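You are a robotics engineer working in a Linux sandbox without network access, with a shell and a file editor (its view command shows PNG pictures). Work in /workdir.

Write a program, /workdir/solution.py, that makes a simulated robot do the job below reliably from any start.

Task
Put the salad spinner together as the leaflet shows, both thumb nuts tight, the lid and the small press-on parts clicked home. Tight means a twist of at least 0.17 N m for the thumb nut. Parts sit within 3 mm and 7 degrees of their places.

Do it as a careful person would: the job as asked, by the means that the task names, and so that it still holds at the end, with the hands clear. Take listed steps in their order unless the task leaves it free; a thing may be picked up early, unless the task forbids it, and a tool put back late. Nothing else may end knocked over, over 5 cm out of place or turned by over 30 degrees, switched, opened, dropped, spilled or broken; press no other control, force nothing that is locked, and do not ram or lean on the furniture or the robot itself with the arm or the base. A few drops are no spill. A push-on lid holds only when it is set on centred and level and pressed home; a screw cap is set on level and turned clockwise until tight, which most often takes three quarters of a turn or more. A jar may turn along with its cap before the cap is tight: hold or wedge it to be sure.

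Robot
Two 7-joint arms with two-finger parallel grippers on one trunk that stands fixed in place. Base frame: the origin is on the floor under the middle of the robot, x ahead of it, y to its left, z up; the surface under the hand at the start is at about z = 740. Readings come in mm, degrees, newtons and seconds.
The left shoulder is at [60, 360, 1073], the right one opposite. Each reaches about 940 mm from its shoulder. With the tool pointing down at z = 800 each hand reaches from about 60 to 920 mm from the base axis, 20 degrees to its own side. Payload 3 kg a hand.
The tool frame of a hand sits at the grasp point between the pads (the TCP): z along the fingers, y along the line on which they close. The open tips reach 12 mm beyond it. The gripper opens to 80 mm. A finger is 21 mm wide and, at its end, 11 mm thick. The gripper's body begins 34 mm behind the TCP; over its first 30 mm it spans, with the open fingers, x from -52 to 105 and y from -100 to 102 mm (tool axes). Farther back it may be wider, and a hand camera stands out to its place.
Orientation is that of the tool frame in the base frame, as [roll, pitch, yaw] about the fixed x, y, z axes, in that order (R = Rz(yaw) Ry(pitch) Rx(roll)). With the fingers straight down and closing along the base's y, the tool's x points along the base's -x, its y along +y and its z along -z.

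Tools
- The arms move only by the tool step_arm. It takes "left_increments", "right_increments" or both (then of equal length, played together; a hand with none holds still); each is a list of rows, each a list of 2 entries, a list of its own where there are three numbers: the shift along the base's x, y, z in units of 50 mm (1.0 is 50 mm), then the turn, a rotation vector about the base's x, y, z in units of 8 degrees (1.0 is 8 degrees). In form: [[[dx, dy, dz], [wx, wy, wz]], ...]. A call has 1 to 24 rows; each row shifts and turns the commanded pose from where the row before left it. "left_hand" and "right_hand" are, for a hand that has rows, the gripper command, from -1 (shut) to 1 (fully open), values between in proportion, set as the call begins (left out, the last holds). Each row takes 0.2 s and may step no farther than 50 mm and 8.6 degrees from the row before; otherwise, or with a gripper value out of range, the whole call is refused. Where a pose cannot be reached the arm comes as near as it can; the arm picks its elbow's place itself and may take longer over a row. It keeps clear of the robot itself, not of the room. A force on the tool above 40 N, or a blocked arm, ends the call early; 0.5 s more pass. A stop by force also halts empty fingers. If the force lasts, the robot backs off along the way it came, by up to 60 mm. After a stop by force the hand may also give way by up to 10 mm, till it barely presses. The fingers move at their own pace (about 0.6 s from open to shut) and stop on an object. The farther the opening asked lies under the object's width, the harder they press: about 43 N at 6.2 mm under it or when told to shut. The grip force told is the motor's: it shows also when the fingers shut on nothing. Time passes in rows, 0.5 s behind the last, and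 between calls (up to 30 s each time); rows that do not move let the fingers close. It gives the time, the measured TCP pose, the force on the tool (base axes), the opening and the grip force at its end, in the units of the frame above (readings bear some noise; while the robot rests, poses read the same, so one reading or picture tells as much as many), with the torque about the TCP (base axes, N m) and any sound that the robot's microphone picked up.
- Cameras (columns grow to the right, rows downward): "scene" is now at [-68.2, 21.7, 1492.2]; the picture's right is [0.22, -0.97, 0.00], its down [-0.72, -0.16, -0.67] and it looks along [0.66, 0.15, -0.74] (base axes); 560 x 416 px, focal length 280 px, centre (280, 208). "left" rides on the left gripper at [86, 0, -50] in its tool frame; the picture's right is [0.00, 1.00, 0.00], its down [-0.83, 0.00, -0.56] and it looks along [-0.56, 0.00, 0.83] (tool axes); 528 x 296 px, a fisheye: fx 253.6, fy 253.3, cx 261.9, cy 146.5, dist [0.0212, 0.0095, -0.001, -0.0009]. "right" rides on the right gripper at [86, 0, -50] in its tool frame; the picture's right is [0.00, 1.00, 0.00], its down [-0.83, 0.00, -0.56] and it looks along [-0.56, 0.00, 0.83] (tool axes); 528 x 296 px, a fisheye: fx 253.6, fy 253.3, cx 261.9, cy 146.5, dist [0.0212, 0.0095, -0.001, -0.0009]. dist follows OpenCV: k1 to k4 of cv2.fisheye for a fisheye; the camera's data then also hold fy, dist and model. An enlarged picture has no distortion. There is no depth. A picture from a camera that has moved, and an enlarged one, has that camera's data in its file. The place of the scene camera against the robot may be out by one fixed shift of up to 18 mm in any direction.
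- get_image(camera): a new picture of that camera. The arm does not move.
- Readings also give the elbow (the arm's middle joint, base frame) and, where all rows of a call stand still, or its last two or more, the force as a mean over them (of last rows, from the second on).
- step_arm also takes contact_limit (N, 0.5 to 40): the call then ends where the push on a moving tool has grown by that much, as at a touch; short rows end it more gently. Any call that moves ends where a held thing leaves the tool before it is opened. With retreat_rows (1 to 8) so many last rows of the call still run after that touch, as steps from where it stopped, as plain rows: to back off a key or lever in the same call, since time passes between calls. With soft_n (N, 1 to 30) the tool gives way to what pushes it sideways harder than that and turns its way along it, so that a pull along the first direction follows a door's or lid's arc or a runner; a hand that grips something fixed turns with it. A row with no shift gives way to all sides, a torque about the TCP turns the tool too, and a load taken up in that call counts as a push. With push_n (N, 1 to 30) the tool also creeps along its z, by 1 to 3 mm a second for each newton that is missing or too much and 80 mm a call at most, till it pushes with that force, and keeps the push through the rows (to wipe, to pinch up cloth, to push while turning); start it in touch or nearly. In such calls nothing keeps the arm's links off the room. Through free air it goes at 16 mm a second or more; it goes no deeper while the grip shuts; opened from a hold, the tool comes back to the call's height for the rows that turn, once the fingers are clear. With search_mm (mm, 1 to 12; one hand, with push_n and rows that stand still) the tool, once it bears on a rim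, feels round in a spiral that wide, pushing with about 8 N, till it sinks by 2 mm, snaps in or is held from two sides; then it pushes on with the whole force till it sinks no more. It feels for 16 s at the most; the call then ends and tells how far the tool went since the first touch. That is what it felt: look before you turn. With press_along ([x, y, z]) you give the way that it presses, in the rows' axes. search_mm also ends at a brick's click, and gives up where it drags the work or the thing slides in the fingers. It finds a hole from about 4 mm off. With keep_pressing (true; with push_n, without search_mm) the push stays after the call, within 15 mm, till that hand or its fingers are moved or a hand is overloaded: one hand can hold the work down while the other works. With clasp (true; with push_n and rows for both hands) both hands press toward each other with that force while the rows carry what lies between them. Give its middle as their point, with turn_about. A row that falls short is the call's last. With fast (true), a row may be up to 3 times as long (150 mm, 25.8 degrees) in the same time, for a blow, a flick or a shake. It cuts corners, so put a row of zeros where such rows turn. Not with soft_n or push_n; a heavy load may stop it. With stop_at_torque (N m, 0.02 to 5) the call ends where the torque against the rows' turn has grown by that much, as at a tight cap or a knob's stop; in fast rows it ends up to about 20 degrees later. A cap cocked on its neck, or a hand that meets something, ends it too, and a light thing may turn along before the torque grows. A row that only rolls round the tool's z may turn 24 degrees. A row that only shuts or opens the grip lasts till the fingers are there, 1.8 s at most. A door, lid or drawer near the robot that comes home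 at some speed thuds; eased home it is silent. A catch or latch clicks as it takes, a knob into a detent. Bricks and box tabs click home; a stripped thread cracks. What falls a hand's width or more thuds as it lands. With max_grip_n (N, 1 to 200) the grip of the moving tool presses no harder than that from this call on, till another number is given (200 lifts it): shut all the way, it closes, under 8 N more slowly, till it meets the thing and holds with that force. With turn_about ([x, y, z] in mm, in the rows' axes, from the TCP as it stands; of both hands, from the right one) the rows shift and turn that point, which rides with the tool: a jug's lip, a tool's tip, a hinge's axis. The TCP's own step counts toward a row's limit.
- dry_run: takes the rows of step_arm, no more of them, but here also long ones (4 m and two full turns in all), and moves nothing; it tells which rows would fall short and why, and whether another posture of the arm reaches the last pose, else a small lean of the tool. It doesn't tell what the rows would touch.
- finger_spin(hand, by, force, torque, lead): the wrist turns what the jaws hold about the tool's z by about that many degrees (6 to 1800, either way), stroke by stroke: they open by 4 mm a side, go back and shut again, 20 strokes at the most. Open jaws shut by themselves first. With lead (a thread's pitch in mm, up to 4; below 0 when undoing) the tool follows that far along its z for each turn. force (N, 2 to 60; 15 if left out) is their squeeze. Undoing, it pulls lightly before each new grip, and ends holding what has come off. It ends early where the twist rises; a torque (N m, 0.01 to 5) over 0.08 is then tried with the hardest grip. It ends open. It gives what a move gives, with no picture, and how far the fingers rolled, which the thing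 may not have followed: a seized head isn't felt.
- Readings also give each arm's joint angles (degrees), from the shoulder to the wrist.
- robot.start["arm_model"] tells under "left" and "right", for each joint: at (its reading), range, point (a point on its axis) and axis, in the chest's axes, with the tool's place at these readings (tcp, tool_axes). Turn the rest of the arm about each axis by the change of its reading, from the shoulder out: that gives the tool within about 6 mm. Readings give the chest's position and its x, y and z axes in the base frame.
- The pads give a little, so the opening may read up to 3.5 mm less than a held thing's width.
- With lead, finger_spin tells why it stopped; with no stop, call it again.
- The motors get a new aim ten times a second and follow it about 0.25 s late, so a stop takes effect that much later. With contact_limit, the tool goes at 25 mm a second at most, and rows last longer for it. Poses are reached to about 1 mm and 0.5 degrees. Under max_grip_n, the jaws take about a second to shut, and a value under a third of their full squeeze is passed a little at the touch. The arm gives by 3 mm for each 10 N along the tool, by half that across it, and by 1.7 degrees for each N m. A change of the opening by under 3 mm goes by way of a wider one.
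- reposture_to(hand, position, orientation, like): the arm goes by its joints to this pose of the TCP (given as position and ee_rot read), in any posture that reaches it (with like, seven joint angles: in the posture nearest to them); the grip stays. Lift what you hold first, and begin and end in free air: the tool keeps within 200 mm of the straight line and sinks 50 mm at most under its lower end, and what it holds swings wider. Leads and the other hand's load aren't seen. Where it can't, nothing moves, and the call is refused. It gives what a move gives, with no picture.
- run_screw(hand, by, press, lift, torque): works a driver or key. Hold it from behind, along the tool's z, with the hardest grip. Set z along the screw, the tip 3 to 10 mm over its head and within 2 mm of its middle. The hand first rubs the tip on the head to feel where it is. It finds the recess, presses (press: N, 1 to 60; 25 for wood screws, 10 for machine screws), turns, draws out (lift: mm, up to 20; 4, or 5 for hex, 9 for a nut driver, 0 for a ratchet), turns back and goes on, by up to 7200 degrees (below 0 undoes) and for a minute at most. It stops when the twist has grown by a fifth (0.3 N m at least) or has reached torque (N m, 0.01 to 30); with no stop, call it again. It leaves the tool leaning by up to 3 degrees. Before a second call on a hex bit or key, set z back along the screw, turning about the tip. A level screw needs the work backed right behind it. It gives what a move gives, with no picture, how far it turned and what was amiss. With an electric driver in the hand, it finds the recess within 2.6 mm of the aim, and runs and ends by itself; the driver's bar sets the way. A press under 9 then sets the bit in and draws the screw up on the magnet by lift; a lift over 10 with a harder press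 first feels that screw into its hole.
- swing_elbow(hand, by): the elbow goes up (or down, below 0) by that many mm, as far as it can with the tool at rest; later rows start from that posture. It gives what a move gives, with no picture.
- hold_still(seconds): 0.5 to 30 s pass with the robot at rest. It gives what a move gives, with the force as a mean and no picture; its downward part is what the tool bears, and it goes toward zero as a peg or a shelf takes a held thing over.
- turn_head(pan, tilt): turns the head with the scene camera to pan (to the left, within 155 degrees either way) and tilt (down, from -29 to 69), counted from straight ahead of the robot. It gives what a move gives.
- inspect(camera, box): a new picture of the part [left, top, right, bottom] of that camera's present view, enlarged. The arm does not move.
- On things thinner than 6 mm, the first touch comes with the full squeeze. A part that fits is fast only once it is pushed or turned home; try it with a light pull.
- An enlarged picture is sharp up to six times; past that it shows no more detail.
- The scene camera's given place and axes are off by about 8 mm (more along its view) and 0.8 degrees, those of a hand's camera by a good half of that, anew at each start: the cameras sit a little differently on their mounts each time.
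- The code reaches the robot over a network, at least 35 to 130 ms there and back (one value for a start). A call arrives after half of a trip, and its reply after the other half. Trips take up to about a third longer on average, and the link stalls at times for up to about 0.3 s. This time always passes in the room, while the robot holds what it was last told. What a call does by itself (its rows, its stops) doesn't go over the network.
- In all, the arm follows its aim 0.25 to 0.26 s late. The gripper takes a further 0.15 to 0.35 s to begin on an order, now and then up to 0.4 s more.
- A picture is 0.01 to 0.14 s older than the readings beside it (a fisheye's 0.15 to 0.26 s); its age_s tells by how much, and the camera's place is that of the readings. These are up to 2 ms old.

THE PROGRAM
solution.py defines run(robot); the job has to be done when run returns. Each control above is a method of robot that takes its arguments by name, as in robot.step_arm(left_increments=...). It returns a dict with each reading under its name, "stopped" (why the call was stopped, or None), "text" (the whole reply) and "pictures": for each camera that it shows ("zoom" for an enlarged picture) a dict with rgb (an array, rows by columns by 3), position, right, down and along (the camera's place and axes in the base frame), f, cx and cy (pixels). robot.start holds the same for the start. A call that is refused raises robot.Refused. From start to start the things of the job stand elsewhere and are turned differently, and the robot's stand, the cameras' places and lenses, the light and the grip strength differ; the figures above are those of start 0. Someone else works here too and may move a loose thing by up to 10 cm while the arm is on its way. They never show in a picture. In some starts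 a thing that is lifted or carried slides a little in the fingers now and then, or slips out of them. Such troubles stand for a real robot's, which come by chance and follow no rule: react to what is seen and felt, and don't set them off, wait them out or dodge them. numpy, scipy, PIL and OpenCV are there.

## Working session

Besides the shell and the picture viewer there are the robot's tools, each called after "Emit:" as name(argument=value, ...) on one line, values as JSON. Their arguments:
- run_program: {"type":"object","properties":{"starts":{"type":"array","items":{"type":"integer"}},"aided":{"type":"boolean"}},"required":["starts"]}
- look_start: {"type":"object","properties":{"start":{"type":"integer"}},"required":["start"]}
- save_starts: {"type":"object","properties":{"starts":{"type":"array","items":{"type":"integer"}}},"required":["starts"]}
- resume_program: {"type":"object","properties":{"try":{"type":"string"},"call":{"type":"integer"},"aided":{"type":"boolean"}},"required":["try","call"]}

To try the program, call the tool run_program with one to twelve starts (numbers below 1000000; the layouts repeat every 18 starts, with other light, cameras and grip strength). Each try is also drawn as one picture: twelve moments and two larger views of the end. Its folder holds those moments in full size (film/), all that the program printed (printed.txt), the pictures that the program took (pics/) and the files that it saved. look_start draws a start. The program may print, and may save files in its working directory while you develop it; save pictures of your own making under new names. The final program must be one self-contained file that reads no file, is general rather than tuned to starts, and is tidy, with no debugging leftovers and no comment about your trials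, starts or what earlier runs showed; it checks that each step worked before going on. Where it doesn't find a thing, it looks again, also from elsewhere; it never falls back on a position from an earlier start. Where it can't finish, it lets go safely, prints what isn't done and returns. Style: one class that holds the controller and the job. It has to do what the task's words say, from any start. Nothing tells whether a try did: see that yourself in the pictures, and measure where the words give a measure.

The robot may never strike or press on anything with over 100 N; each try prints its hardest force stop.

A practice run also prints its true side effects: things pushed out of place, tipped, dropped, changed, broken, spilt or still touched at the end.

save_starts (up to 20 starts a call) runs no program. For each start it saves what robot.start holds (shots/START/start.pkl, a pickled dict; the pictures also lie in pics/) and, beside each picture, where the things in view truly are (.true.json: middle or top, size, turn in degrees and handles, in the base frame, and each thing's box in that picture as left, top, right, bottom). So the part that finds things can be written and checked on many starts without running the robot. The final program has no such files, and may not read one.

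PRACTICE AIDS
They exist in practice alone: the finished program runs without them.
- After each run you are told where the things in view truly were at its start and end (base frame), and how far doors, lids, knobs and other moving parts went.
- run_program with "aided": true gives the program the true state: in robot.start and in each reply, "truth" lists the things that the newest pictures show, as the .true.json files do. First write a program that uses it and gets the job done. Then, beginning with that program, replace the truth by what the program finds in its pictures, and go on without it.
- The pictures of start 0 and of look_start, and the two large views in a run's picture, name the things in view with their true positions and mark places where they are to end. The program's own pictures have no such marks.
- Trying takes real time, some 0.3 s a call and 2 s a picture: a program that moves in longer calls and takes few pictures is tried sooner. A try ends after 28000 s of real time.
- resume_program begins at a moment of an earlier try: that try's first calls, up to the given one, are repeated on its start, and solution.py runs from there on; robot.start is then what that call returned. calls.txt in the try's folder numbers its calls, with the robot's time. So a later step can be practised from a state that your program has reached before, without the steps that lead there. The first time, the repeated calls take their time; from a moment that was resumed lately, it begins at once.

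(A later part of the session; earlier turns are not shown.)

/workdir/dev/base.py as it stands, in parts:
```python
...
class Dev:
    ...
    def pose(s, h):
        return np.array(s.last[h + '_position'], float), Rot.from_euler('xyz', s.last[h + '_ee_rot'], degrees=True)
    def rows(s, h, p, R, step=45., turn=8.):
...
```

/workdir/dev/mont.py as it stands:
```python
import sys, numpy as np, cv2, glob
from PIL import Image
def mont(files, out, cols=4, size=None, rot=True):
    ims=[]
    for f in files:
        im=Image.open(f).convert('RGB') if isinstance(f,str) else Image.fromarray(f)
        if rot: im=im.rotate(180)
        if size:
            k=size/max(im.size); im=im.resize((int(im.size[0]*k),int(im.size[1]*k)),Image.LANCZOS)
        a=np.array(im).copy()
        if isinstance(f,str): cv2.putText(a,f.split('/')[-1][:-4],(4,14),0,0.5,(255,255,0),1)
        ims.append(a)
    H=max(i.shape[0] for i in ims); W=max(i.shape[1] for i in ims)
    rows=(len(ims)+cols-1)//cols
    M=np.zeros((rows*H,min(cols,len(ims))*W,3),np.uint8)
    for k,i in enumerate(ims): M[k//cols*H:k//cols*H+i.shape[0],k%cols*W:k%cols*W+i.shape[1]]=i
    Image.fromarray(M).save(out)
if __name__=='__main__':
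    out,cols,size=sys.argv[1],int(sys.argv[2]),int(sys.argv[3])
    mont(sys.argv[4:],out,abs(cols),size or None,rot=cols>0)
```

View /workdir/v/m.png

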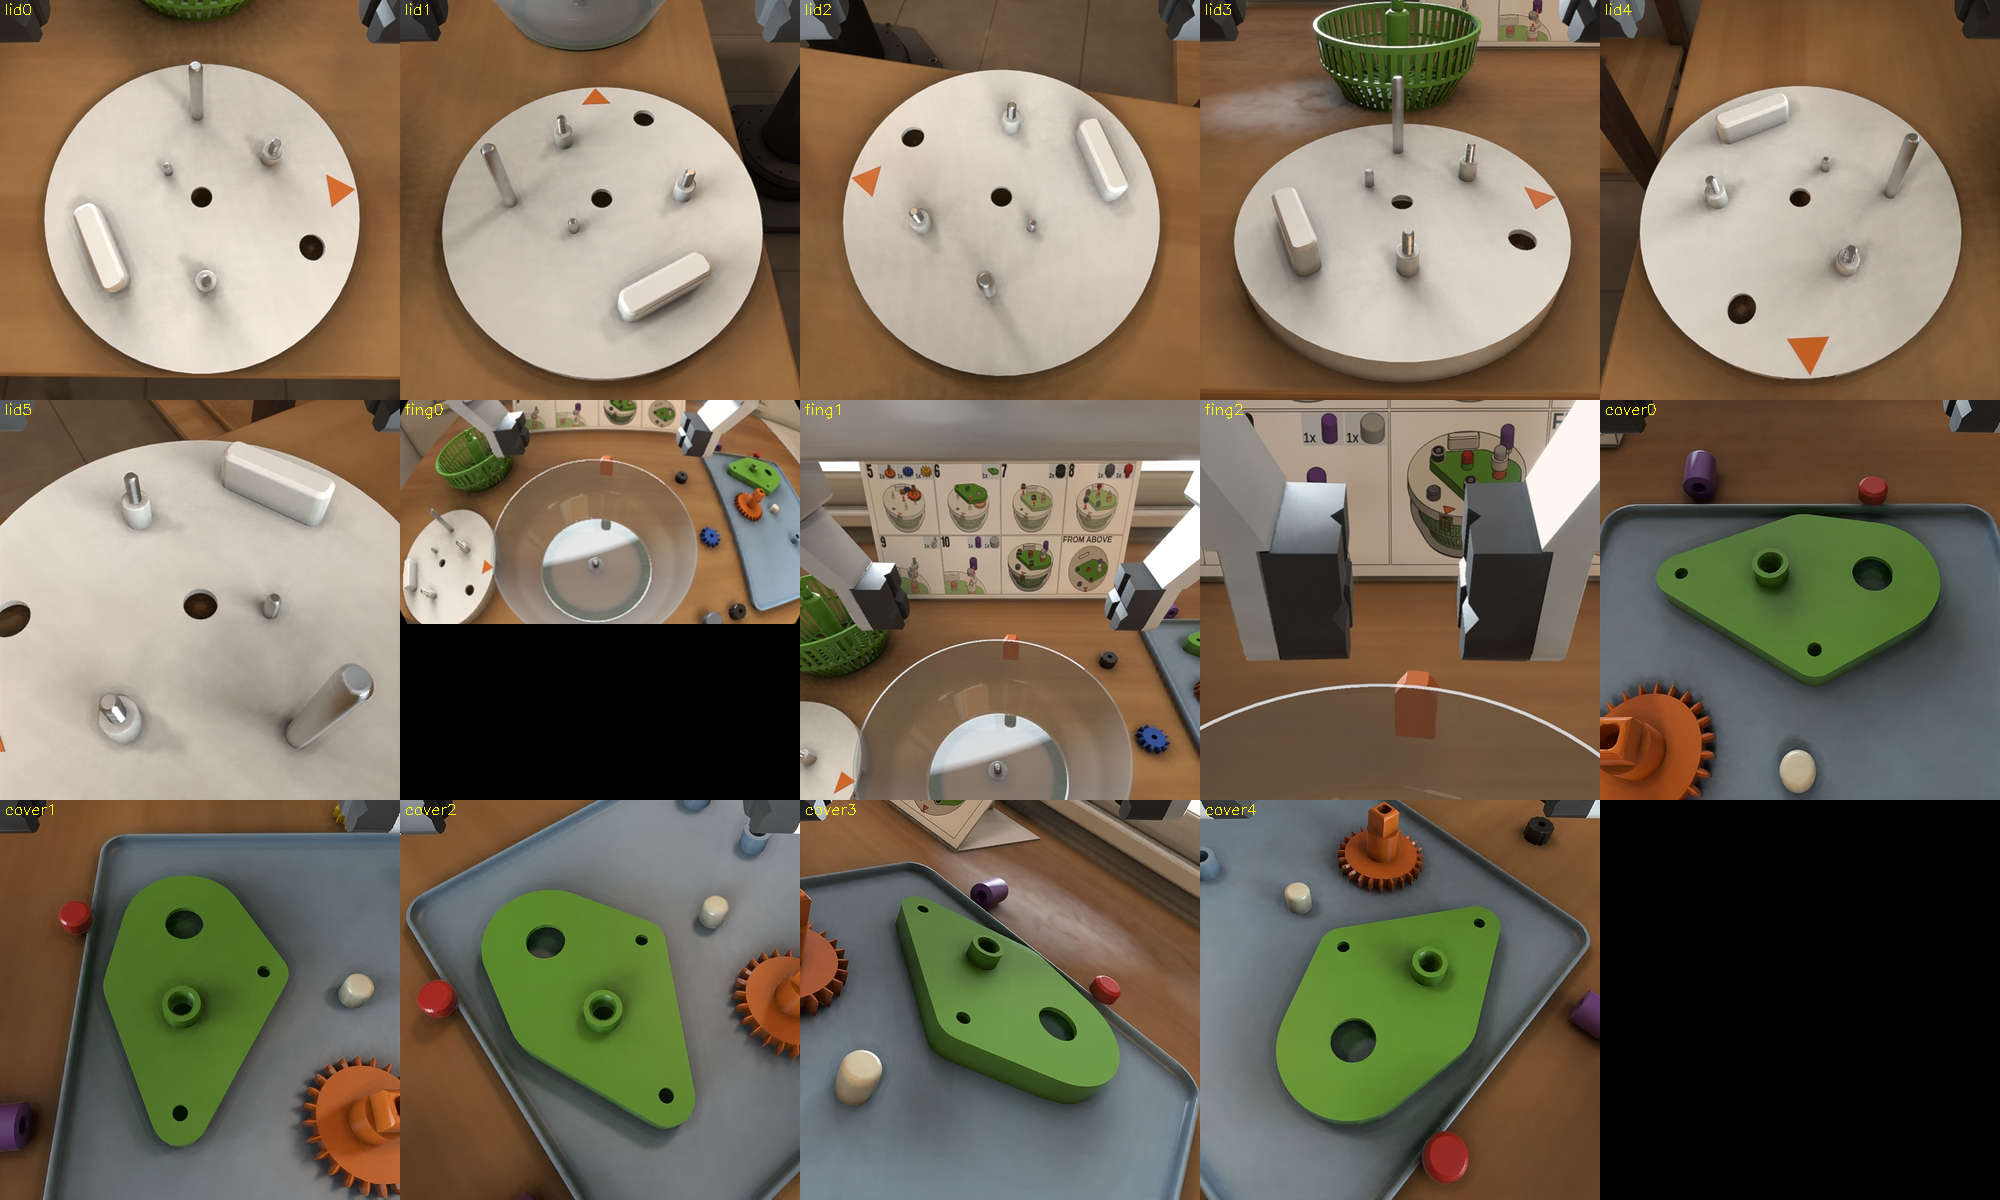

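```bash
cd /workdir
mkdir -p src; cat > src/a_geometry.py <<'EOF'
from types import SimpleNamespace as Record

import cv2
import numpy as np
from scipy import ndimage
from scipy.spatial import ConvexHull
from scipy.spatial.transform import Rotation

UP = np.array([0.0, 0.0, 1.0])


# ---------------------------------------------------------------- poses (4 x 4, mm and degrees)

def pose(xyz=(0, 0, 0), yaw=0.0, pitch=0.0, roll=0.0):
    T = np.eye(4)
    T[:3, :3] = Rotation.from_euler('xyz', [roll, pitch, yaw], degrees=True).as_matrix()
    T[:3, 3] = xyz
    return T


def twist(six):
    """The pose of a shift and a rotation vector."""
    T = pose(six[:3])
    T[:3, :3] = Rotation.from_rotvec(six[3:], degrees=True).as_matrix()
    return T


def between(A, B):
    """The shift and the rotation vector, in base axes, that lead from pose A to pose B."""
    turn = Rotation.from_matrix(B[:3, :3] @ A[:3, :3].T).as_rotvec(degrees=True)
    return np.r_[B[:3, 3] - A[:3, 3], turn]


def stepped(T, six):
    """T shifted, and turned about its own origin, in base axes."""
    out = T.copy()
    out[:3, :3] = twist(six)[:3, :3] @ T[:3, :3]
    out[:3, 3] += six[:3]
    return out


def raised(T, by):
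    return pose((0, 0, by)) @ T


def carry(T, points):
    return np.asarray(points, float) @ T[:3, :3].T + T[:3, 3]


def inv(T):
    return np.linalg.inv(T)


def norm(v):
    return np.linalg.norm(v, axis=-1)


def bearing(v):
    return np.degrees(np.arctan2(v[1], v[0]))


def yaw_of(T):
    return bearing(T[:3, 0])


def lean_of(T):
    return np.degrees(np.arccos(np.clip(T[2, 2], -1, 1)))


def wrap(angle, period=360.0):
    return (angle + period / 2) % period - period / 2


def polar(radius, angle, z=0.0):
    return np.array([radius * np.cos(np.radians(angle)), radius * np.sin(np.radians(angle)), z])


# ---------------------------------------------------------------- shapes

def circle(radius, z=0.0, at=(0, 0), n=32):
    a = np.arange(n) * 2 * np.pi / n
    return np.c_[at[0] + radius * np.cos(a), at[1] + radius * np.sin(a), np.full(n, float(z))]


def slab(length, width, z):
    return np.array([[1, -1, 0], [1, 1, 0], [-1, 1, 0], [-1, -1, 0]]) * [length / 2, width / 2, 0] + z * UP


def lathe(profile, at=(0, 0), n=32):
    return [circle(r, z, at, n) for r, z in profile]


def hull(discs, z):
    """The outline round some discs (x, y, radius)."""
    points = np.vstack([circle(r, z, (x, y), 48) for x, y, r in discs])
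    return points[ConvexHull(points[:, :2]).vertices]


def teeth(count, root, tip, thickness, z, phase=0.0):
    flank = [(root, -thickness / 2), ((root + tip) / 2, -thickness / 2), (tip, -thickness / 8)]
    tooth = np.array([(x, y, z) for x, y in flank + [(x, -y) for x, y in flank[::-1]]])
    return np.vstack([carry(pose(yaw=phase + 360 * k / count), tooth) for k in range(count)])


def shape(solids, marks=()):
    """A mesh from solids (stacks of anticlockwise rings, from the foot up) and outlines drawn on them."""
    points, faces = [], []
    for rings in solids:
        n, first = len(rings[0]), len(points)
        points += [*np.vstack(rings), rings[0].mean(0), rings[-1].mean(0)]
        foot, top, last = len(points) - 2, len(points) - 1, first + (len(rings) - 1) * n
        for i in range(n):
            j = (i + 1) % n
            faces += [(foot, first + j, first + i), (top, last + i, last + j)]
            for a in range(first, last, n):
                faces += [(a + i, a + j, a + n + j), (a + i, a + n + j, a + n + i)]
    owner = {(f[k], f[(k + 1) % 3]): i for i, f in enumerate(faces) for k in range(3)}
    edges = [e for e in owner if e[0] < e[1]]
    sides = np.array([(owner[a, b], owner[b, a]) for a, b in edges])
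    drawn = []
    for ring in marks:
        drawn += [(len(points) + i, len(points) + (i + 1) % len(ring)) for i in range(len(ring))]
        points += list(ring)
    points, faces = np.array(points), np.array(faces)
    normals = np.cross(*(points[faces[:, k]] - points[faces[:, 0]] for k in (1, 2)))
    normals /= norm(normals)[:, None] + 1e-12
    sharp = np.sum(normals[sides[:, 0]] * normals[sides[:, 1]], 1) < 0.45
    return Record(points=points, faces=faces, normals=normals, edges=np.array(edges), sides=sides,
                  sharp=sharp, drawn=np.array(drawn, int).reshape(-1, 2))


def facing(mesh, eye):
    return np.sum(mesh.normals * (eye - mesh.points[mesh.faces[:, 0]]), 1) > 1e-6


def hidden(mesh, eye, points):
    """Which of the points the mesh hides from the eye (all in the mesh's frame)."""
    corners = mesh.points[mesh.faces[facing(mesh, eye)]] - eye
    if not len(corners) or not len(points):
        return np.zeros(len(points), bool)
    shares = np.linalg.inv(corners.transpose(2, 0, 1).swapaxes(0, 1)).astype(np.float32)
    rays = (points - eye).T.astype(np.float32)
    a, b, c = (shares[:, k] @ rays for k in range(3))
    return ((a > 0) & (b > 0) & (c > 0) & (a + b + c > 1.004)).any(0)


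def contour(mesh, eye, count=350):
    """Evenly spread points, with their tangents, on the edges that the eye sees of the mesh."""
    front = facing(mesh, eye)[mesh.sides]
    edges = np.vstack([mesh.edges[(front[:, 0] != front[:, 1]) | (front.all(1) & mesh.sharp)], mesh.drawn])
    start, run = mesh.points[edges[:, 0]], np.diff(mesh.points[edges], axis=1)[:, 0]
    sight = (start - eye) / norm(start - eye)[:, None]
    lengths = norm(np.cross(run, sight)) + 1e-9
    ends = np.cumsum(lengths)
    spots = (np.arange(count) + 0.5) * ends[-1] / count
    k = np.searchsorted(ends, spots)
    share = 1 - (ends[k] - spots) / lengths[k]
    points = start[k] + share[:, None] * run[k]
    seen = ~hidden(mesh, eye, points)
    return Record(points=points[seen], tangents=(run[k] / norm(run[k])[:, None])[seen],
                  edges=edges[k][seen], share=share[seen])


# ---------------------------------------------------------------- pictures

def view_of(picture, correction):
    """A picture with its camera's corrected pose."""
    given = np.eye(4)
    axes = np.c_[picture['right'], picture['down'], picture['along']]
    given[:3, :3], given[:3, 3] = Rotation.from_matrix(axes).as_matrix(), picture['position']
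    rgb = np.asarray(picture['rgb'])
    return Record(rgb=rgb, tone=cv2.GaussianBlur(np.log(rgb.astype(np.float32) + 20), (0, 0), 0.8),
                  given=given, pose=given @ correction, dist=picture.get('dist'),
                  f=np.array([picture['f'], picture.get('fy', picture['f'])]),
                  centre=np.array([picture['cx'], picture['cy']]) - 0.5)


def pixels(view, local):
    """The pixels of points given in the camera's frame."""
    if view.dist is None:
        return view.centre + view.f * local[..., :2] / np.maximum(local[..., 2:], 1e-3)
    off = norm(local[..., :2]) + 1e-9
    angle = np.arctan2(off, local[..., 2])
    angle = angle * (1 + sum(k * np.minimum(angle, 1.4) ** (2 * i + 2) for i, k in enumerate(view.dist)))
    return view.centre + view.f * local[..., :2] * (angle / off)[..., None]


def project(view, points):
    return pixels(view, carry(inv(view.pose), points))


def on_level(view, pixel, z):
    """Where the ray through a pixel of an enlarged picture meets the level z."""
    flat = (np.asarray(pixel, float) - view.centre) / view.f
    ray = np.concatenate([flat, np.ones_like(flat[..., :1])], -1) @ view.pose[:3, :3].T
    return view.pose[:3, 3] + ray * ((z - view.pose[2, 3]) / ray[..., 2:])


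def sample(image, at):
    return cv2.remap(image, at.astype(np.float32), None, cv2.INTER_LINEAR, borderMode=cv2.BORDER_REPLICATE)


def within(view, at, margin=3):
    return np.all((at >= margin) & (at <= np.array(view.rgb.shape[1::-1]) - 1 - margin), -1)


def traced(view, T, line):
    """The pixels and the picture's normals of a contour of a thing at pose T."""
    at = project(view, carry(T, line.points))
    along = project(view, carry(T, line.points + 0.05 * line.tangents)) - at
    along /= norm(along)[:, None] + 1e-12
    return at, along[:, ::-1] * [1, -1]


def edges_near(view, at, normals, reach):
    """For each pixel: how far along its normal the likeliest edge lies, and how clear it is (0 to 1)."""
    steps = np.arange(-reach - 2, reach + 2.1, 0.5)
    line = at[:, None] + steps[:, None] * normals[:, None]
    aside = normals[:, None, ::-1] * [1, -1]
    tone = sum(sample(view.tone, line + s * aside) for s in (-1.5, 0, 1.5)) / 3
    slope = norm(tone[:, 2:] - tone[:, :-2])
    before, here, after = slope[:, :-2], slope[:, 1:-1], slope[:, 2:]
    peaks = np.where((here >= before) & (here > after), here, 0)
    clear = peaks ** 2 / (peaks ** 2 + 0.04 ** 2)
    best = np.argmax(clear * peaks ** 0.3 * np.exp(-0.7 * (steps[2:-2] / reach) ** 2), 1)
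    b, h, a = (v[np.arange(len(at)), best] for v in (before, here, after))
    fraction = np.clip(0.5 * (b - a) / np.minimum(b - 2 * h + a, -1e-9), -0.5, 0.5)
    return steps[2:-2][best] + 0.5 * fraction, clear[np.arange(len(at)), best]
EOF
cat > dev/tools.py <<'EOF'
import sys, pickle, glob, os
sys.path[:0] = ['/workdir/src', '/workdir/dev']
from a_geometry import *
from mont import mont
np.set_printoptions(precision=2, suppress=True, linewidth=170)
def load(f, corr=np.eye(4)):
    p = pickle.load(open(f, 'rb')); v = view_of(p, corr); v.state = p.get('state'); v.truth = p.get('truth'); v.name = f; return v
def draw(view, items, k=1):
    im = cv2.resize(view.rgb, None, fx=k, fy=k, interpolation=cv2.INTER_CUBIC)
    for mesh, T in items:
        line = contour(mesh, carry(inv(T), view.pose[:3, 3]), 500)
        for u in project(view, carry(T, line.points)):
            if abs(u).max() < 5000: cv2.circle(im, tuple(int(round(((c + .5) * k - .5) * 16)) for c in u), 10, (0, 255, 255), -1, cv2.LINE_AA, 4)
    return im
def bundle(views, make, x0, free, reaches=(14, 8, 5, 3, 2, 2), count=700, prior=None, verbose=True):
    """make(x: dict) -> (mesh, T or list of T per view, correction or None)"""
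    x = dict(x0)
    def ev(x):
        m, T, C = make(x)
        return m, (T if isinstance(T, list) else [T] * len(views)), [v.given @ C if C is not None else v.pose0 for v in views]
    for v in views: v.pose0 = v.pose.copy()
    for reach in reaches:
        m, Ts, Ps = ev(x); obs = []
        for v, T, P in zip(views, Ts, Ps):
            v.pose = P
            line = contour(m, carry(inv(T), P[:3, 3]), count)
            at, nr = traced(v, T, line); ok = within(v, at)
            d, c = edges_near(v, at, nr, reach)
            obs.append((line.edges[ok], line.share[ok], at[ok] + d[ok, None] * nr[ok], nr[ok], c[ok]))
        def res(x):
            m, Ts, Ps = ev(x); out = []
            for v, T, P, (e, s, t, nr, c) in zip(views, Ts, Ps, obs):
                p = m.points[e[:, 0]] * (1 - s[:, None]) + m.points[e[:, 1]] * s[:, None]
                out.append(np.sum((pixels(v, carry(inv(P) @ T, p)) - t) * nr, 1))
            return np.concatenate(out)
        c = np.concatenate([o[4] for o in obs]); r0 = res(x)
        J = np.stack([(res({**x, k: x[k] + 1e-3}) - r0) / 1e-3 for k in free], 1)
        dx = np.zeros(len(free)); lam = np.array([1 / (prior or {}).get(k, 10.) ** 2 for k in free]); off = np.array([x[k] - x0[k] for k in free])
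        for it in range(8):
            r = r0 + J @ dx; w = c / (1 + (r / (0.2 * reach + 0.1)) ** 2) ** 2
            dx = np.linalg.solve(J.T @ (J * w[:, None]) + np.diag(lam), -J.T @ (w * r0) - lam * off)
        for k, d in zip(free, dx): x[k] += d
    sd = np.sqrt(np.diag(np.linalg.inv(J.T @ (J * w[:, None]) + np.diag(lam))))
    m, Ts, Ps = ev(x)
    for v, P in zip(views, Ps): v.pose = P
    if verbose:
        print('median |r| %.2f inl %.2f' % (np.median(abs(r)), np.mean((abs(r) < 1) * c)), ' '.join(f'{k}={x[k]:.2f}' + (f'(±{s:.1f})' if s > .25 else '') for k, s in zip(free, sd)))
    return x, m, Ts
EOF
cat > dev/t1.py <<'EOF'
from tools import *
v = load('/workdir/runs/006_start0/lid0.pkl')
k = 528 / 400
for n, (a, b) in dict(c=(201,197), drain=(312,247), t0=(354,190), t1=(327,173), t2=(332,208), axle=(196,117), idl=(168,173), s1=(206,282), s2=(270,156), e1=(45,220), e2=(359,220), e3=(202,64), e4=(202,373)).items():
    p = on_level(v, (527 - a * k, 527 - b * k), 760)
    print(n, p, carry(inv(pose((541, 525, 760), 3)), p))
v = load('/workdir/runs/006_start0/cover0.pkl')
for n, (a, b, z) in dict(boss=(171,163,771), big=(272,173,761), s1=(81,173,761), s2=(214,249,761), e1=(56,174,761), e2=(340,178,761), e3=(203,114,761), e4=(214,277,761)).items():
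    p = on_level(v, (527 - a * k, 527 - b * k), z)
    print(n, p, carry(inv(pose((745, -64, 760), -90)), p))
EOF
cd dev; python3 t1.py
```

```text
c [537.14 523.84 760.  ] [-3.91 -0.95  0.  ]
drain [505.2 454.7 760. ] [-39.43 -68.33   0.  ]
t0 [541.91 423.57 760.  ] [  -4.4  -101.34    0.  ]
t1 [553.61 439.93 760.  ] [  8.14 -85.61   0.  ]
t2 [529.9  439.37 760.  ] [-15.57 -84.93   0.  ]
axle [595.04 527.44 760.  ] [54.1  -0.39  0.  ]
idl [553.58 545.88 760.  ] [13.66 20.19  0.  ]
s1 [484.36 520.75 760.  ] [-56.78  -1.28   0.  ]
s2 [565.7  477.14 760.  ] [ 22.16 -49.09   0.  ]
e1 [521.98 623.56 760.  ] [-13.83  99.42   0.  ]
e2 [522.13 423.09 760.  ] [ -24.18 -100.78    0.  ]
e3 [638.8  523.23 760.  ] [97.58 -6.88  0.  ]
e4 [435.79 523.15 760.  ] [-105.16    3.66    0.  ]
boss [753.66 -47.99 771.  ] [-16.01   8.66  11.  ]
big [ 753.61 -103.64  761.  ] [39.64  8.61  1.  ]
s1 [753.63   3.04 761.  ] [-67.04   8.63   1.  ]
s2 [709.14 -70.79 761.  ] [  6.79 -35.86   1.  ]
e1 [752.97  16.88 761.  ] [-80.88   7.97   1.  ]
e2 [ 750.34 -140.96  761.  ] [76.96  5.34  1.  ]
e3 [796.84 -64.89 761.  ] [ 0.89 51.84  1.  ]
e4 [695.2  -70.64 761.  ] [  6.64 -49.8    1.  ]
```

```bash
cd /workdir/dev; cat > t2.py <<'EOF'
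from tools import *
import time
views = [load(f) for f in sorted(glob.glob('/workdir/runs/006_start0/lid?.pkl') + glob.glob('/workdir/runs/004_start0/lid?.pkl'))]
def flat(x):
    m = shape([lathe([(x['R'], -x['h']), (x['R'], 0)], n=96)], [circle(x['rc']), circle(x['rd'], 0, (x['dx'], x['dy'])),
        np.array([(x['ax'], x['ay'], .2), (x['ax'] - x['aw'], x['by'], .2), (x['ax'] + x['aw'], x['by'], .2)])])
    return m, pose((x['x'], x['y'], x['z']), x['yaw']), twist(np.array([x['c%d' % i] for i in range(6)]))
x = dict(R=100, h=20, rc=7, rd=8, dx=-35.5, dy=-67, ax=0, ay=-100, aw=11, by=-84, x=541, y=525, z=760, yaw=3, c0=0, c1=0, c2=0, c3=0, c4=0, c5=0)
C = ['c%d' % i for i in range(6)]
x, m, T = bundle(views, flat, x, ['x', 'y', 'z', 'yaw'] + C, reaches=(25, 20, 14, 10))
x, m, T = bundle(views, flat, x, [k for k in x if k != 'ax'], reaches=(10, 6, 4, 3, 2))
def full(x):
    m, T, Cc = flat(x)
    s = [lathe([(x['R'], -x['h']), (x['R'], 0)], n=96),
         lathe([(x['ar'], 0), (x['ar'], x['ah'] - 1.5), (x['ar'] - 1.2, x['ah'])], (x['Ax'], x['Ay']), 24),
         lathe([(x['ir'], 0), (x['ir'], x['ih'] - 1.2), (x['ir'] - 1, x['ih'])], (x['ix'], x['iy']), 24)]
    for k in '12':
        s.append(lathe([(x['sR'], 0), (x['sR'], x['sH']), (x['sr'], x['sH']), (x['sr'], x['sh'] - 1), (x['sr'] - 1, x['sh'])], (x['sx' + k], x['sy' + k]), 24))
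    H = pose(polar(x['hr'], x['ha']), x['ha'] + 90 + x['hb'])
    def rr(l, w, r, z): 
        return np.vstack([circle(r, z, (sx * (l / 2 - r), sy * (w / 2 - r)), 16)[np.arange(4 * q, 4 * q + 5) % 16] for q, (sx, sy) in enumerate([(1, 1), (-1, 1), (-1, -1), (1, -1)])])
    s.append([carry(H, rr(x['hl'] - i, x['hw'] - i, 4 - i / 2, z)) for i, z in [(0, 0), (0, x['hh'] - 2), (4, x['hh'])]])
    marks = [circle(x['rc']), circle(x['rd'], 0, (x['dx'], x['dy'])), np.array([(x['ax'], x['ay'], .2), (x['ax'] - x['aw'], x['by'], .2), (x['ax'] + x['aw'], x['by'], .2)])]
    return shape(s, marks), T, Cc
y = dict(ar=4, ah=56, Ax=56, Ay=0, ir=3, ih=10, ix=18, iy=21, sR=6, sH=14, sr=3, sh=30, sx1=-52, sy1=0, sx2=26, sy2=-46, hr=72, ha=115, hb=0, hl=56, hw=16, hh=20)
x.update(y)
x, m, T = bundle(views, full, x, list(y), reaches=(8, 6, 4, 3, 2), count=1500)
x, m, T = bundle(views, full, x, [k for k in x if k != 'ax'], reaches=(3, 2, 2), count=1500)
pickle.dump(twist(np.array([x[k] for k in C])), open('cal_left0.pkl', 'wb'))
mont([draw(views[i], [(m, T[i])], 1.4) for i in (1, 2, 9)], '/workdir/v/m.png', 3)
EOF
time python3 t2.py
```

```text
median |r| 0.52 inl 0.67 x=541.21 y=525.26 z=757.64 yaw=2.99 c0=-0.19 c1=2.44 c2=7.64 c3=-0.01 c4=0.41 c5=-0.26
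median |r| 0.32 inl 0.75 R=99.96 h=17.17 rc=6.59 rd=7.61 dx=-34.88 dy=-65.97 ay=-98.70 aw=10.86 by=-81.88 x=541.14 y=525.19 z=757.37 yaw=3.07 c0=0.07 c1=2.76 c2=8.07 c3=0.10 c4=0.33 c5=-0.11
median |r| 0.42 inl 0.67 ar=3.91 ah=57.29 Ax=57.72 Ay=0.00 ir=3.00 ih=10.92 ix=18.08 iy=20.67 sR=5.93 sH=14.14 sr=2.96 sh=26.98 sx1=-51.75 sy1=-0.20 sx2=23.89 sy2=-45.95 hr=70.38 ha=115.37 hb=-1.15 hl=53.33 hw=17.26 hh=21.43
median |r| 0.41 inl 0.67 R=100.16 h=17.62 rc=6.63 rd=7.68 dx=-34.98 dy=-66.11 ay=-98.90 aw=10.90 by=-82.04 x=541.14 y=525.20 z=757.31 yaw=3.06 c0=0.12 c1=2.47 c2=7.67 c3=0.04 c4=0.32 c5=-0.11 ar=3.97 ah=57.23 Ax=57.98 Ay=0.02 ir=3.01 ih=10.87 ix=18.12 iy=20.73 sR=5.97 sH=13.96 sr=2.95 sh=27.00 sx1=-51.87 sy1=-0.26 sx2=23.99 sy2=-46.11 hr=70.52 ha=115.36 hb=-1.18 hl=53.48 hw=17.29 hh=21.43
real	0m9.247s
user	0m11.892s
sys	0m1.306s
```

View /workdir/v/m.png

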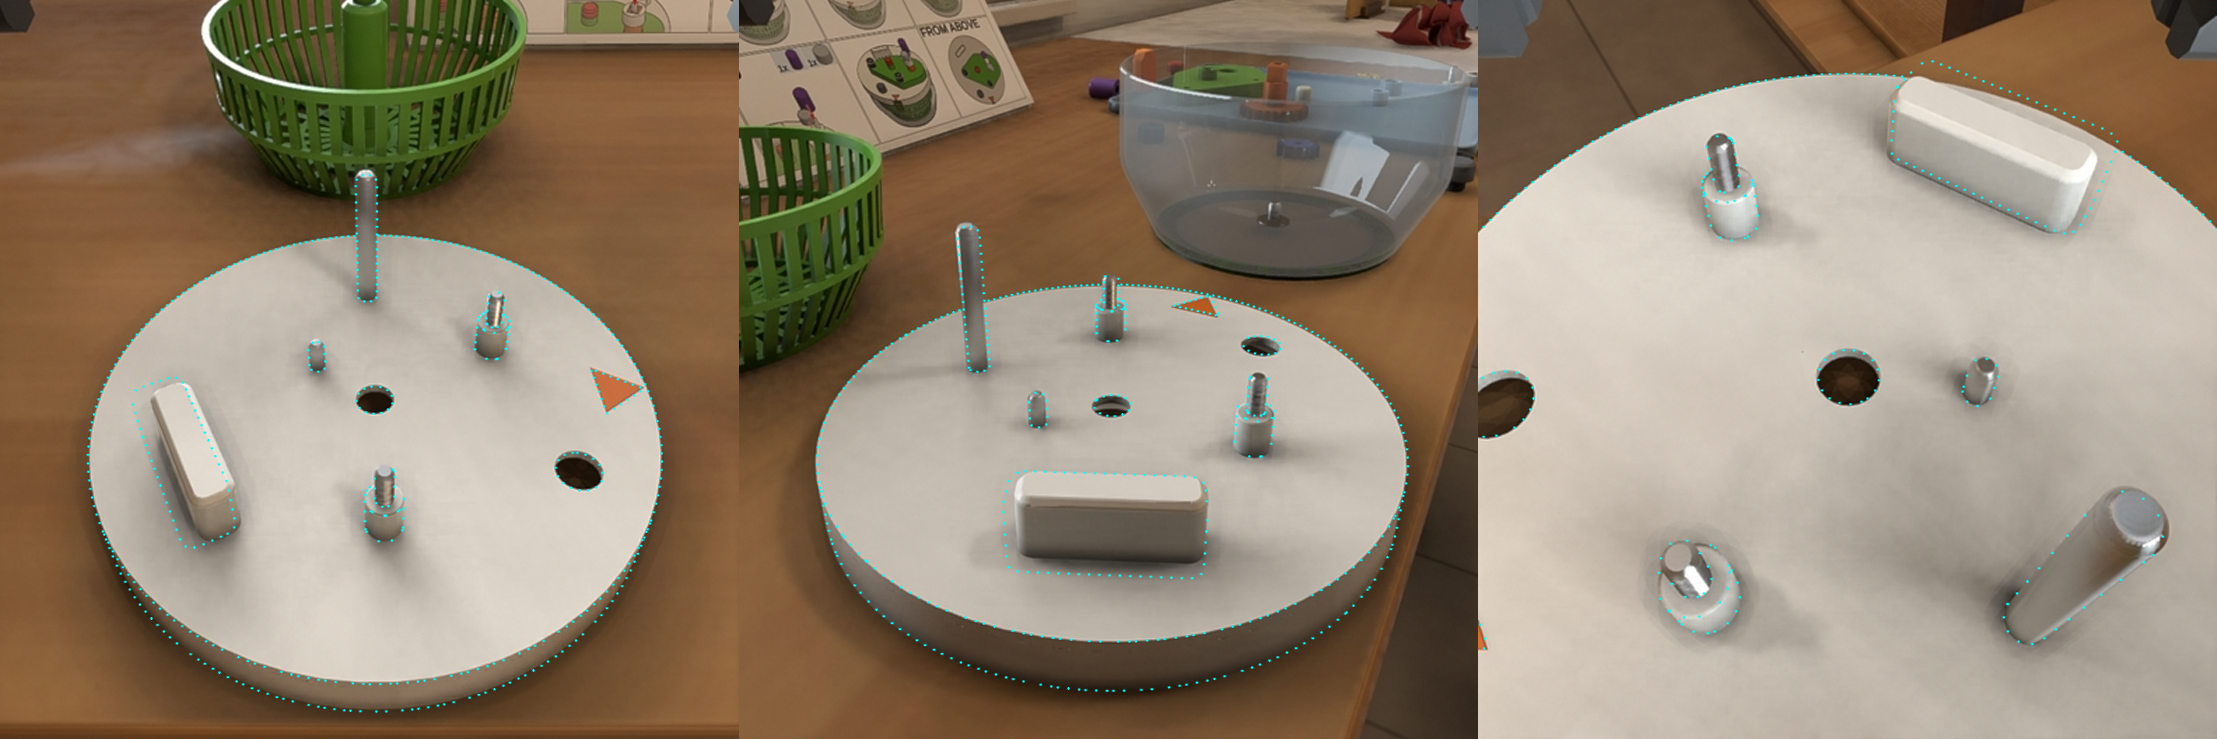

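```bash
cd /workdir/dev; sed -i "s/ + glob.glob('\/workdir\/runs\/004_start0\/lid?.pkl')//; s/hr=72, ha=115, hb=0, hl=56, hw=16, hh=20/hr=70, ha=117, hb=0, hl=50, hw=14, hh=18/; s/(1, 2, 9)/(1, 3, 5)/; s/reaches=(8, 6, 4, 3, 2)/reaches=(5, 4, 4, 3, 2)/" t2.py; python3 t2.py | tail -1
cat > t3.py <<'EOF'
from tools import *
views = [load(f) for f in sorted(glob.glob('/workdir/runs/006_start0/cover?.pkl'))]
C = ['c%d' % i for i in range(6)]
def outline(x, z):
    d = [(58, 0, x['r0']), (18.1, 20.7, x['r1']), (-52, 0, x['r2']), (24, -46, x['r3'])]
    out = []
    for i in range(4):
        ang = []
        for a, b in ((d[i - 1], d[i]), (d[i], d[(i + 1) % 4])):
            v = np.array(b[:2]) - a[:2]
            ang.append(bearing(v) - np.degrees(np.arccos((a[2] - b[2]) / norm(v))))
        span = (ang[1] - ang[0]) % 360
        out += [np.array([d[i][0], d[i][1], z]) + polar(d[i][2], ang[0] + span * t) for t in np.linspace(0, 1, 14)]
    return np.array(out)
def mk(x):
    m = shape([[outline(x, -x['h']), outline(x, 0)], lathe([(x['bR'], 0), (x['bR'], x['bh']), (x['br'], x['bh']), (x['br'], .5)])],
       [circle(x['ra'], 0, (58, 0)), circle(x['rs'], 0, (-52, 0)), circle(x['rs'], 0, (24, -46))])
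    return m, pose((x['x'], x['y'], x['z']), x['yaw']), twist(np.array([x[k] for k in C]))
x = dict(r0=39, r1=24, r2=13, r3=13, h=17, bR=9.5, bh=10, br=6, ra=11, rs=3.5, x=751.5, y=-48, z=761, yaw=-90, c0=0, c1=0, c2=0, c3=0, c4=0, c5=0)
x, m, T = bundle(views, mk, x, ['x', 'y', 'z', 'yaw'] + C, reaches=(20, 14, 10, 8))
x, m, T = bundle(views, mk, x, list(x), reaches=(8, 6, 4, 3, 2, 2))
pickle.dump(twist(np.array([x[k] for k in C])), open('cal_right0.pkl', 'wb'))
mont([draw(views[i], [(m, T[i])], 1.) for i in (0, 1, 2, 3)], '/workdir/v/m.png', 4)
EOF
python3 t3.py
```

```text
median |r| 0.19 inl 0.84 R=100.21 h=17.45 rc=6.61 rd=7.67 dx=-34.98 dy=-66.14 ay=-98.96 aw=10.93 by=-82.11 x=541.11 y=525.20 z=757.37 yaw=3.16 c0=0.21 c1=2.63 c2=7.50 c3=0.06 c4=0.32 c5=-0.21 ar=3.94 ah=55.47 Ax=55.85 Ay=0.01 ir=2.99 ih=10.98(±0.3) ix=18.04 iy=20.76 sR=6.00 sH=13.86 sr=2.95 sh=27.04 sx1=-52.01 sy1=-0.23 sx2=23.98 sy2=-46.17 hr=67.01 ha=116.49 hb=-2.43 hl=51.27 hw=13.90 hh=20.17
median |r| 0.75 inl 0.58 x=753.22 y=-48.18 z=760.45 yaw=-89.90 c0=-3.58(±0.3) c1=-0.84 c2=-5.85 c3=-0.17 c4=0.32 c5=0.05
median |r| 0.16 inl 0.89 r0=38.03 r1=24.04 r2=13.96 r3=13.97 h=16.48 bR=9.99 bh=11.07 br=7.08 ra=11.69 rs=3.60 x=753.36 y=-49.27 z=760.41 yaw=-89.61 c0=-3.49(±0.3) c1=-1.78 c2=-5.91 c3=-0.39 c4=0.31 c5=-0.15
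```

View /workdir/v/m.png

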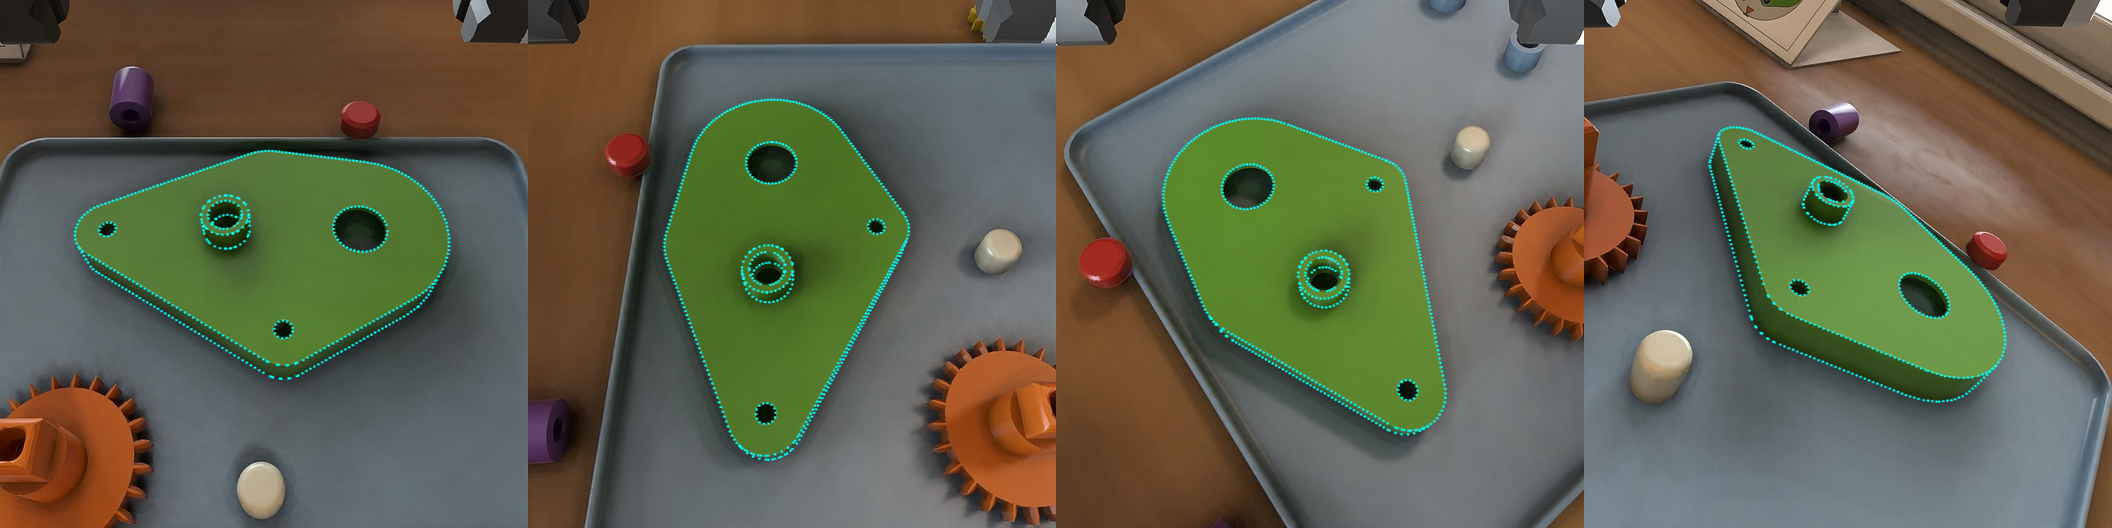

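```bash
cd /workdir/dev; cat > t4.py <<'EOF'
from tools import *
CL = pickle.load(open('cal_left0.pkl', 'rb')); CR = pickle.load(open('cal_right0.pkl', 'rb'))
out = []
def job(name, files, cal, mk, x, at, reaches0=(25, 15, 8), reaches=(8, 6, 4, 3, 2), show=(1,), hold=(), count=700):
    views = [load(f, cal) for f in sorted(glob.glob(files))]
    x = dict(x); P = []
    for i in range(len(views)):
        x.update({f'x{i}_': at[0], f'y{i}_': at[1]}); P += [f'x{i}_', f'y{i}_']
    x['yaw'] = at[3]
    make = lambda x: (mk(x), [pose((x[f'x{i}_'], x[f'y{i}_'], at[2]), x['yaw']) for i in range(len(views))], None)
    x, m, T = bundle(views, make, x, P + ['yaw'], reaches=reaches0, verbose=False, prior={**{k: 1 for k in P}, 'yaw': 1})
    print(name, end=': ')
    x, m, T = bundle(views, make, x, [k for k in x if k not in hold], reaches=reaches, prior={k: 1.5 for k in x}, count=count)
    out.extend(draw(views[i], [(m, T[i])]) for i in show)
    return x
R4 = '/workdir/runs/004_start0/'; R5 = '/workdir/runs/005_start0/'
if __name__ == '__main__':
    def bowl(x):
        K = pose((0, 0, 0), 0)
        return shape([lathe([(x['wr'], x['wz'] - .5), (x['wr'], x['wz'])]), lathe([(x['pr'], x['wz']), (x['pr'], x['ph'] - 1.5), (x['pr'] - 1.2, x['ph'])]),
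            [slab(x['kw'] * s, x['kd'], z) + [0, -x['kr'], 0] for s, z in [(1, x['k0']), (1, x['k1']), (x['ks'] / x['kw'], x['k2'])]]],
            [circle(x['R'], x['H'], n=96), circle(x['R'] - x['t'], x['H'], n=96), circle(x['f1'], 1.5, n=64)])
    job('bowl', R4 + 'bowl?.pkl', CL, bowl, dict(wr=9, wz=5, pr=3.5, ph=17, R=94, H=93, t=2, f1=56, kw=14, kd=9, kr=98, k0=75, k1=93, k2=100, ks=8), (561.5, 288.5, 740, 83), reaches0=(15, 10), reaches=(10, 10, 8, 6, 4, 3, 2), show=(0, 1, 2, 3), count=1200)
    def basket(x):
        return shape([lathe([(x['cr'], 12), (x['cr'], x['c1']), (x['cr'] - 2.5, x['c2']), (x['jr'], x['c2']), (x['jr'], x['j1']), (x['jr'] - 1, x['j1'] + 1)]),
            [slab(s, s, z) for s, z in [(x['sq'], x['j1']), (x['sq'], x['s1']), (x['st'], x['s2'])]],
            lathe([(x['R'] - x['t'], x['H'] - x['b']), (x['R'], x['H'] - x['b']), (x['R'], x['H']), (x['R'] - x['t'], x['H']), (x['R'] - x['t'], x['H'] - x['b'] + .01)], n=64)][:2],
            [circle(x['R'], x['H'], n=96), circle(x['R'] - x['t'], x['H'], n=96)])
    job('basket', R4 + 'basket?.pkl', CL, basket, dict(cr=11, c1=80, c2=83, jr=6, j1=91, sq=8, s1=101, st=5, s2=104, R=82.5, H=74, t=3.5, b=5), (757, 531, 740, -91), reaches0=(10,), reaches=(12, 10, 8, 6, 4, 3, 2), show=(0, 1, 2, 3), count=1500)
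    mont(out, '/workdir/v/m.png', 4)
EOF
python3 t4.py
```

```text
bowl: median |r| 0.47 inl 0.55 wr=10.00 wz=8.35 pr=3.93 ph=18.03(±0.3) R=94.37 H=99.20 t=0.00 f1=59.57 kw=15.50 kd=7.70 kr=97.71 k0=74.23 k1=93.96(±0.6) k2=100.29 ks=7.72(±0.7) x0_=560.97 y0_=287.38 x1_=563.64 y1_=289.76 x2_=561.83 y2_=291.12 x3_=562.01 y3_=288.38 yaw=82.75
basket: median |r| 0.16 inl 0.85 cr=12.00 c1=79.48 c2=82.28 jr=6.22 j1=92.78 sq=7.70 s1=101.25(±0.3) st=4.19(±0.5) s2=104.33 R=80.78 H=72.21 t=0.00 b=5.00(±1.5) x0_=757.76 y0_=531.60 x1_=757.37 y1_=530.66 x2_=757.03 y2_=531.22 x3_=757.48 y3_=529.97 yaw=-92.84(±0.3)
```

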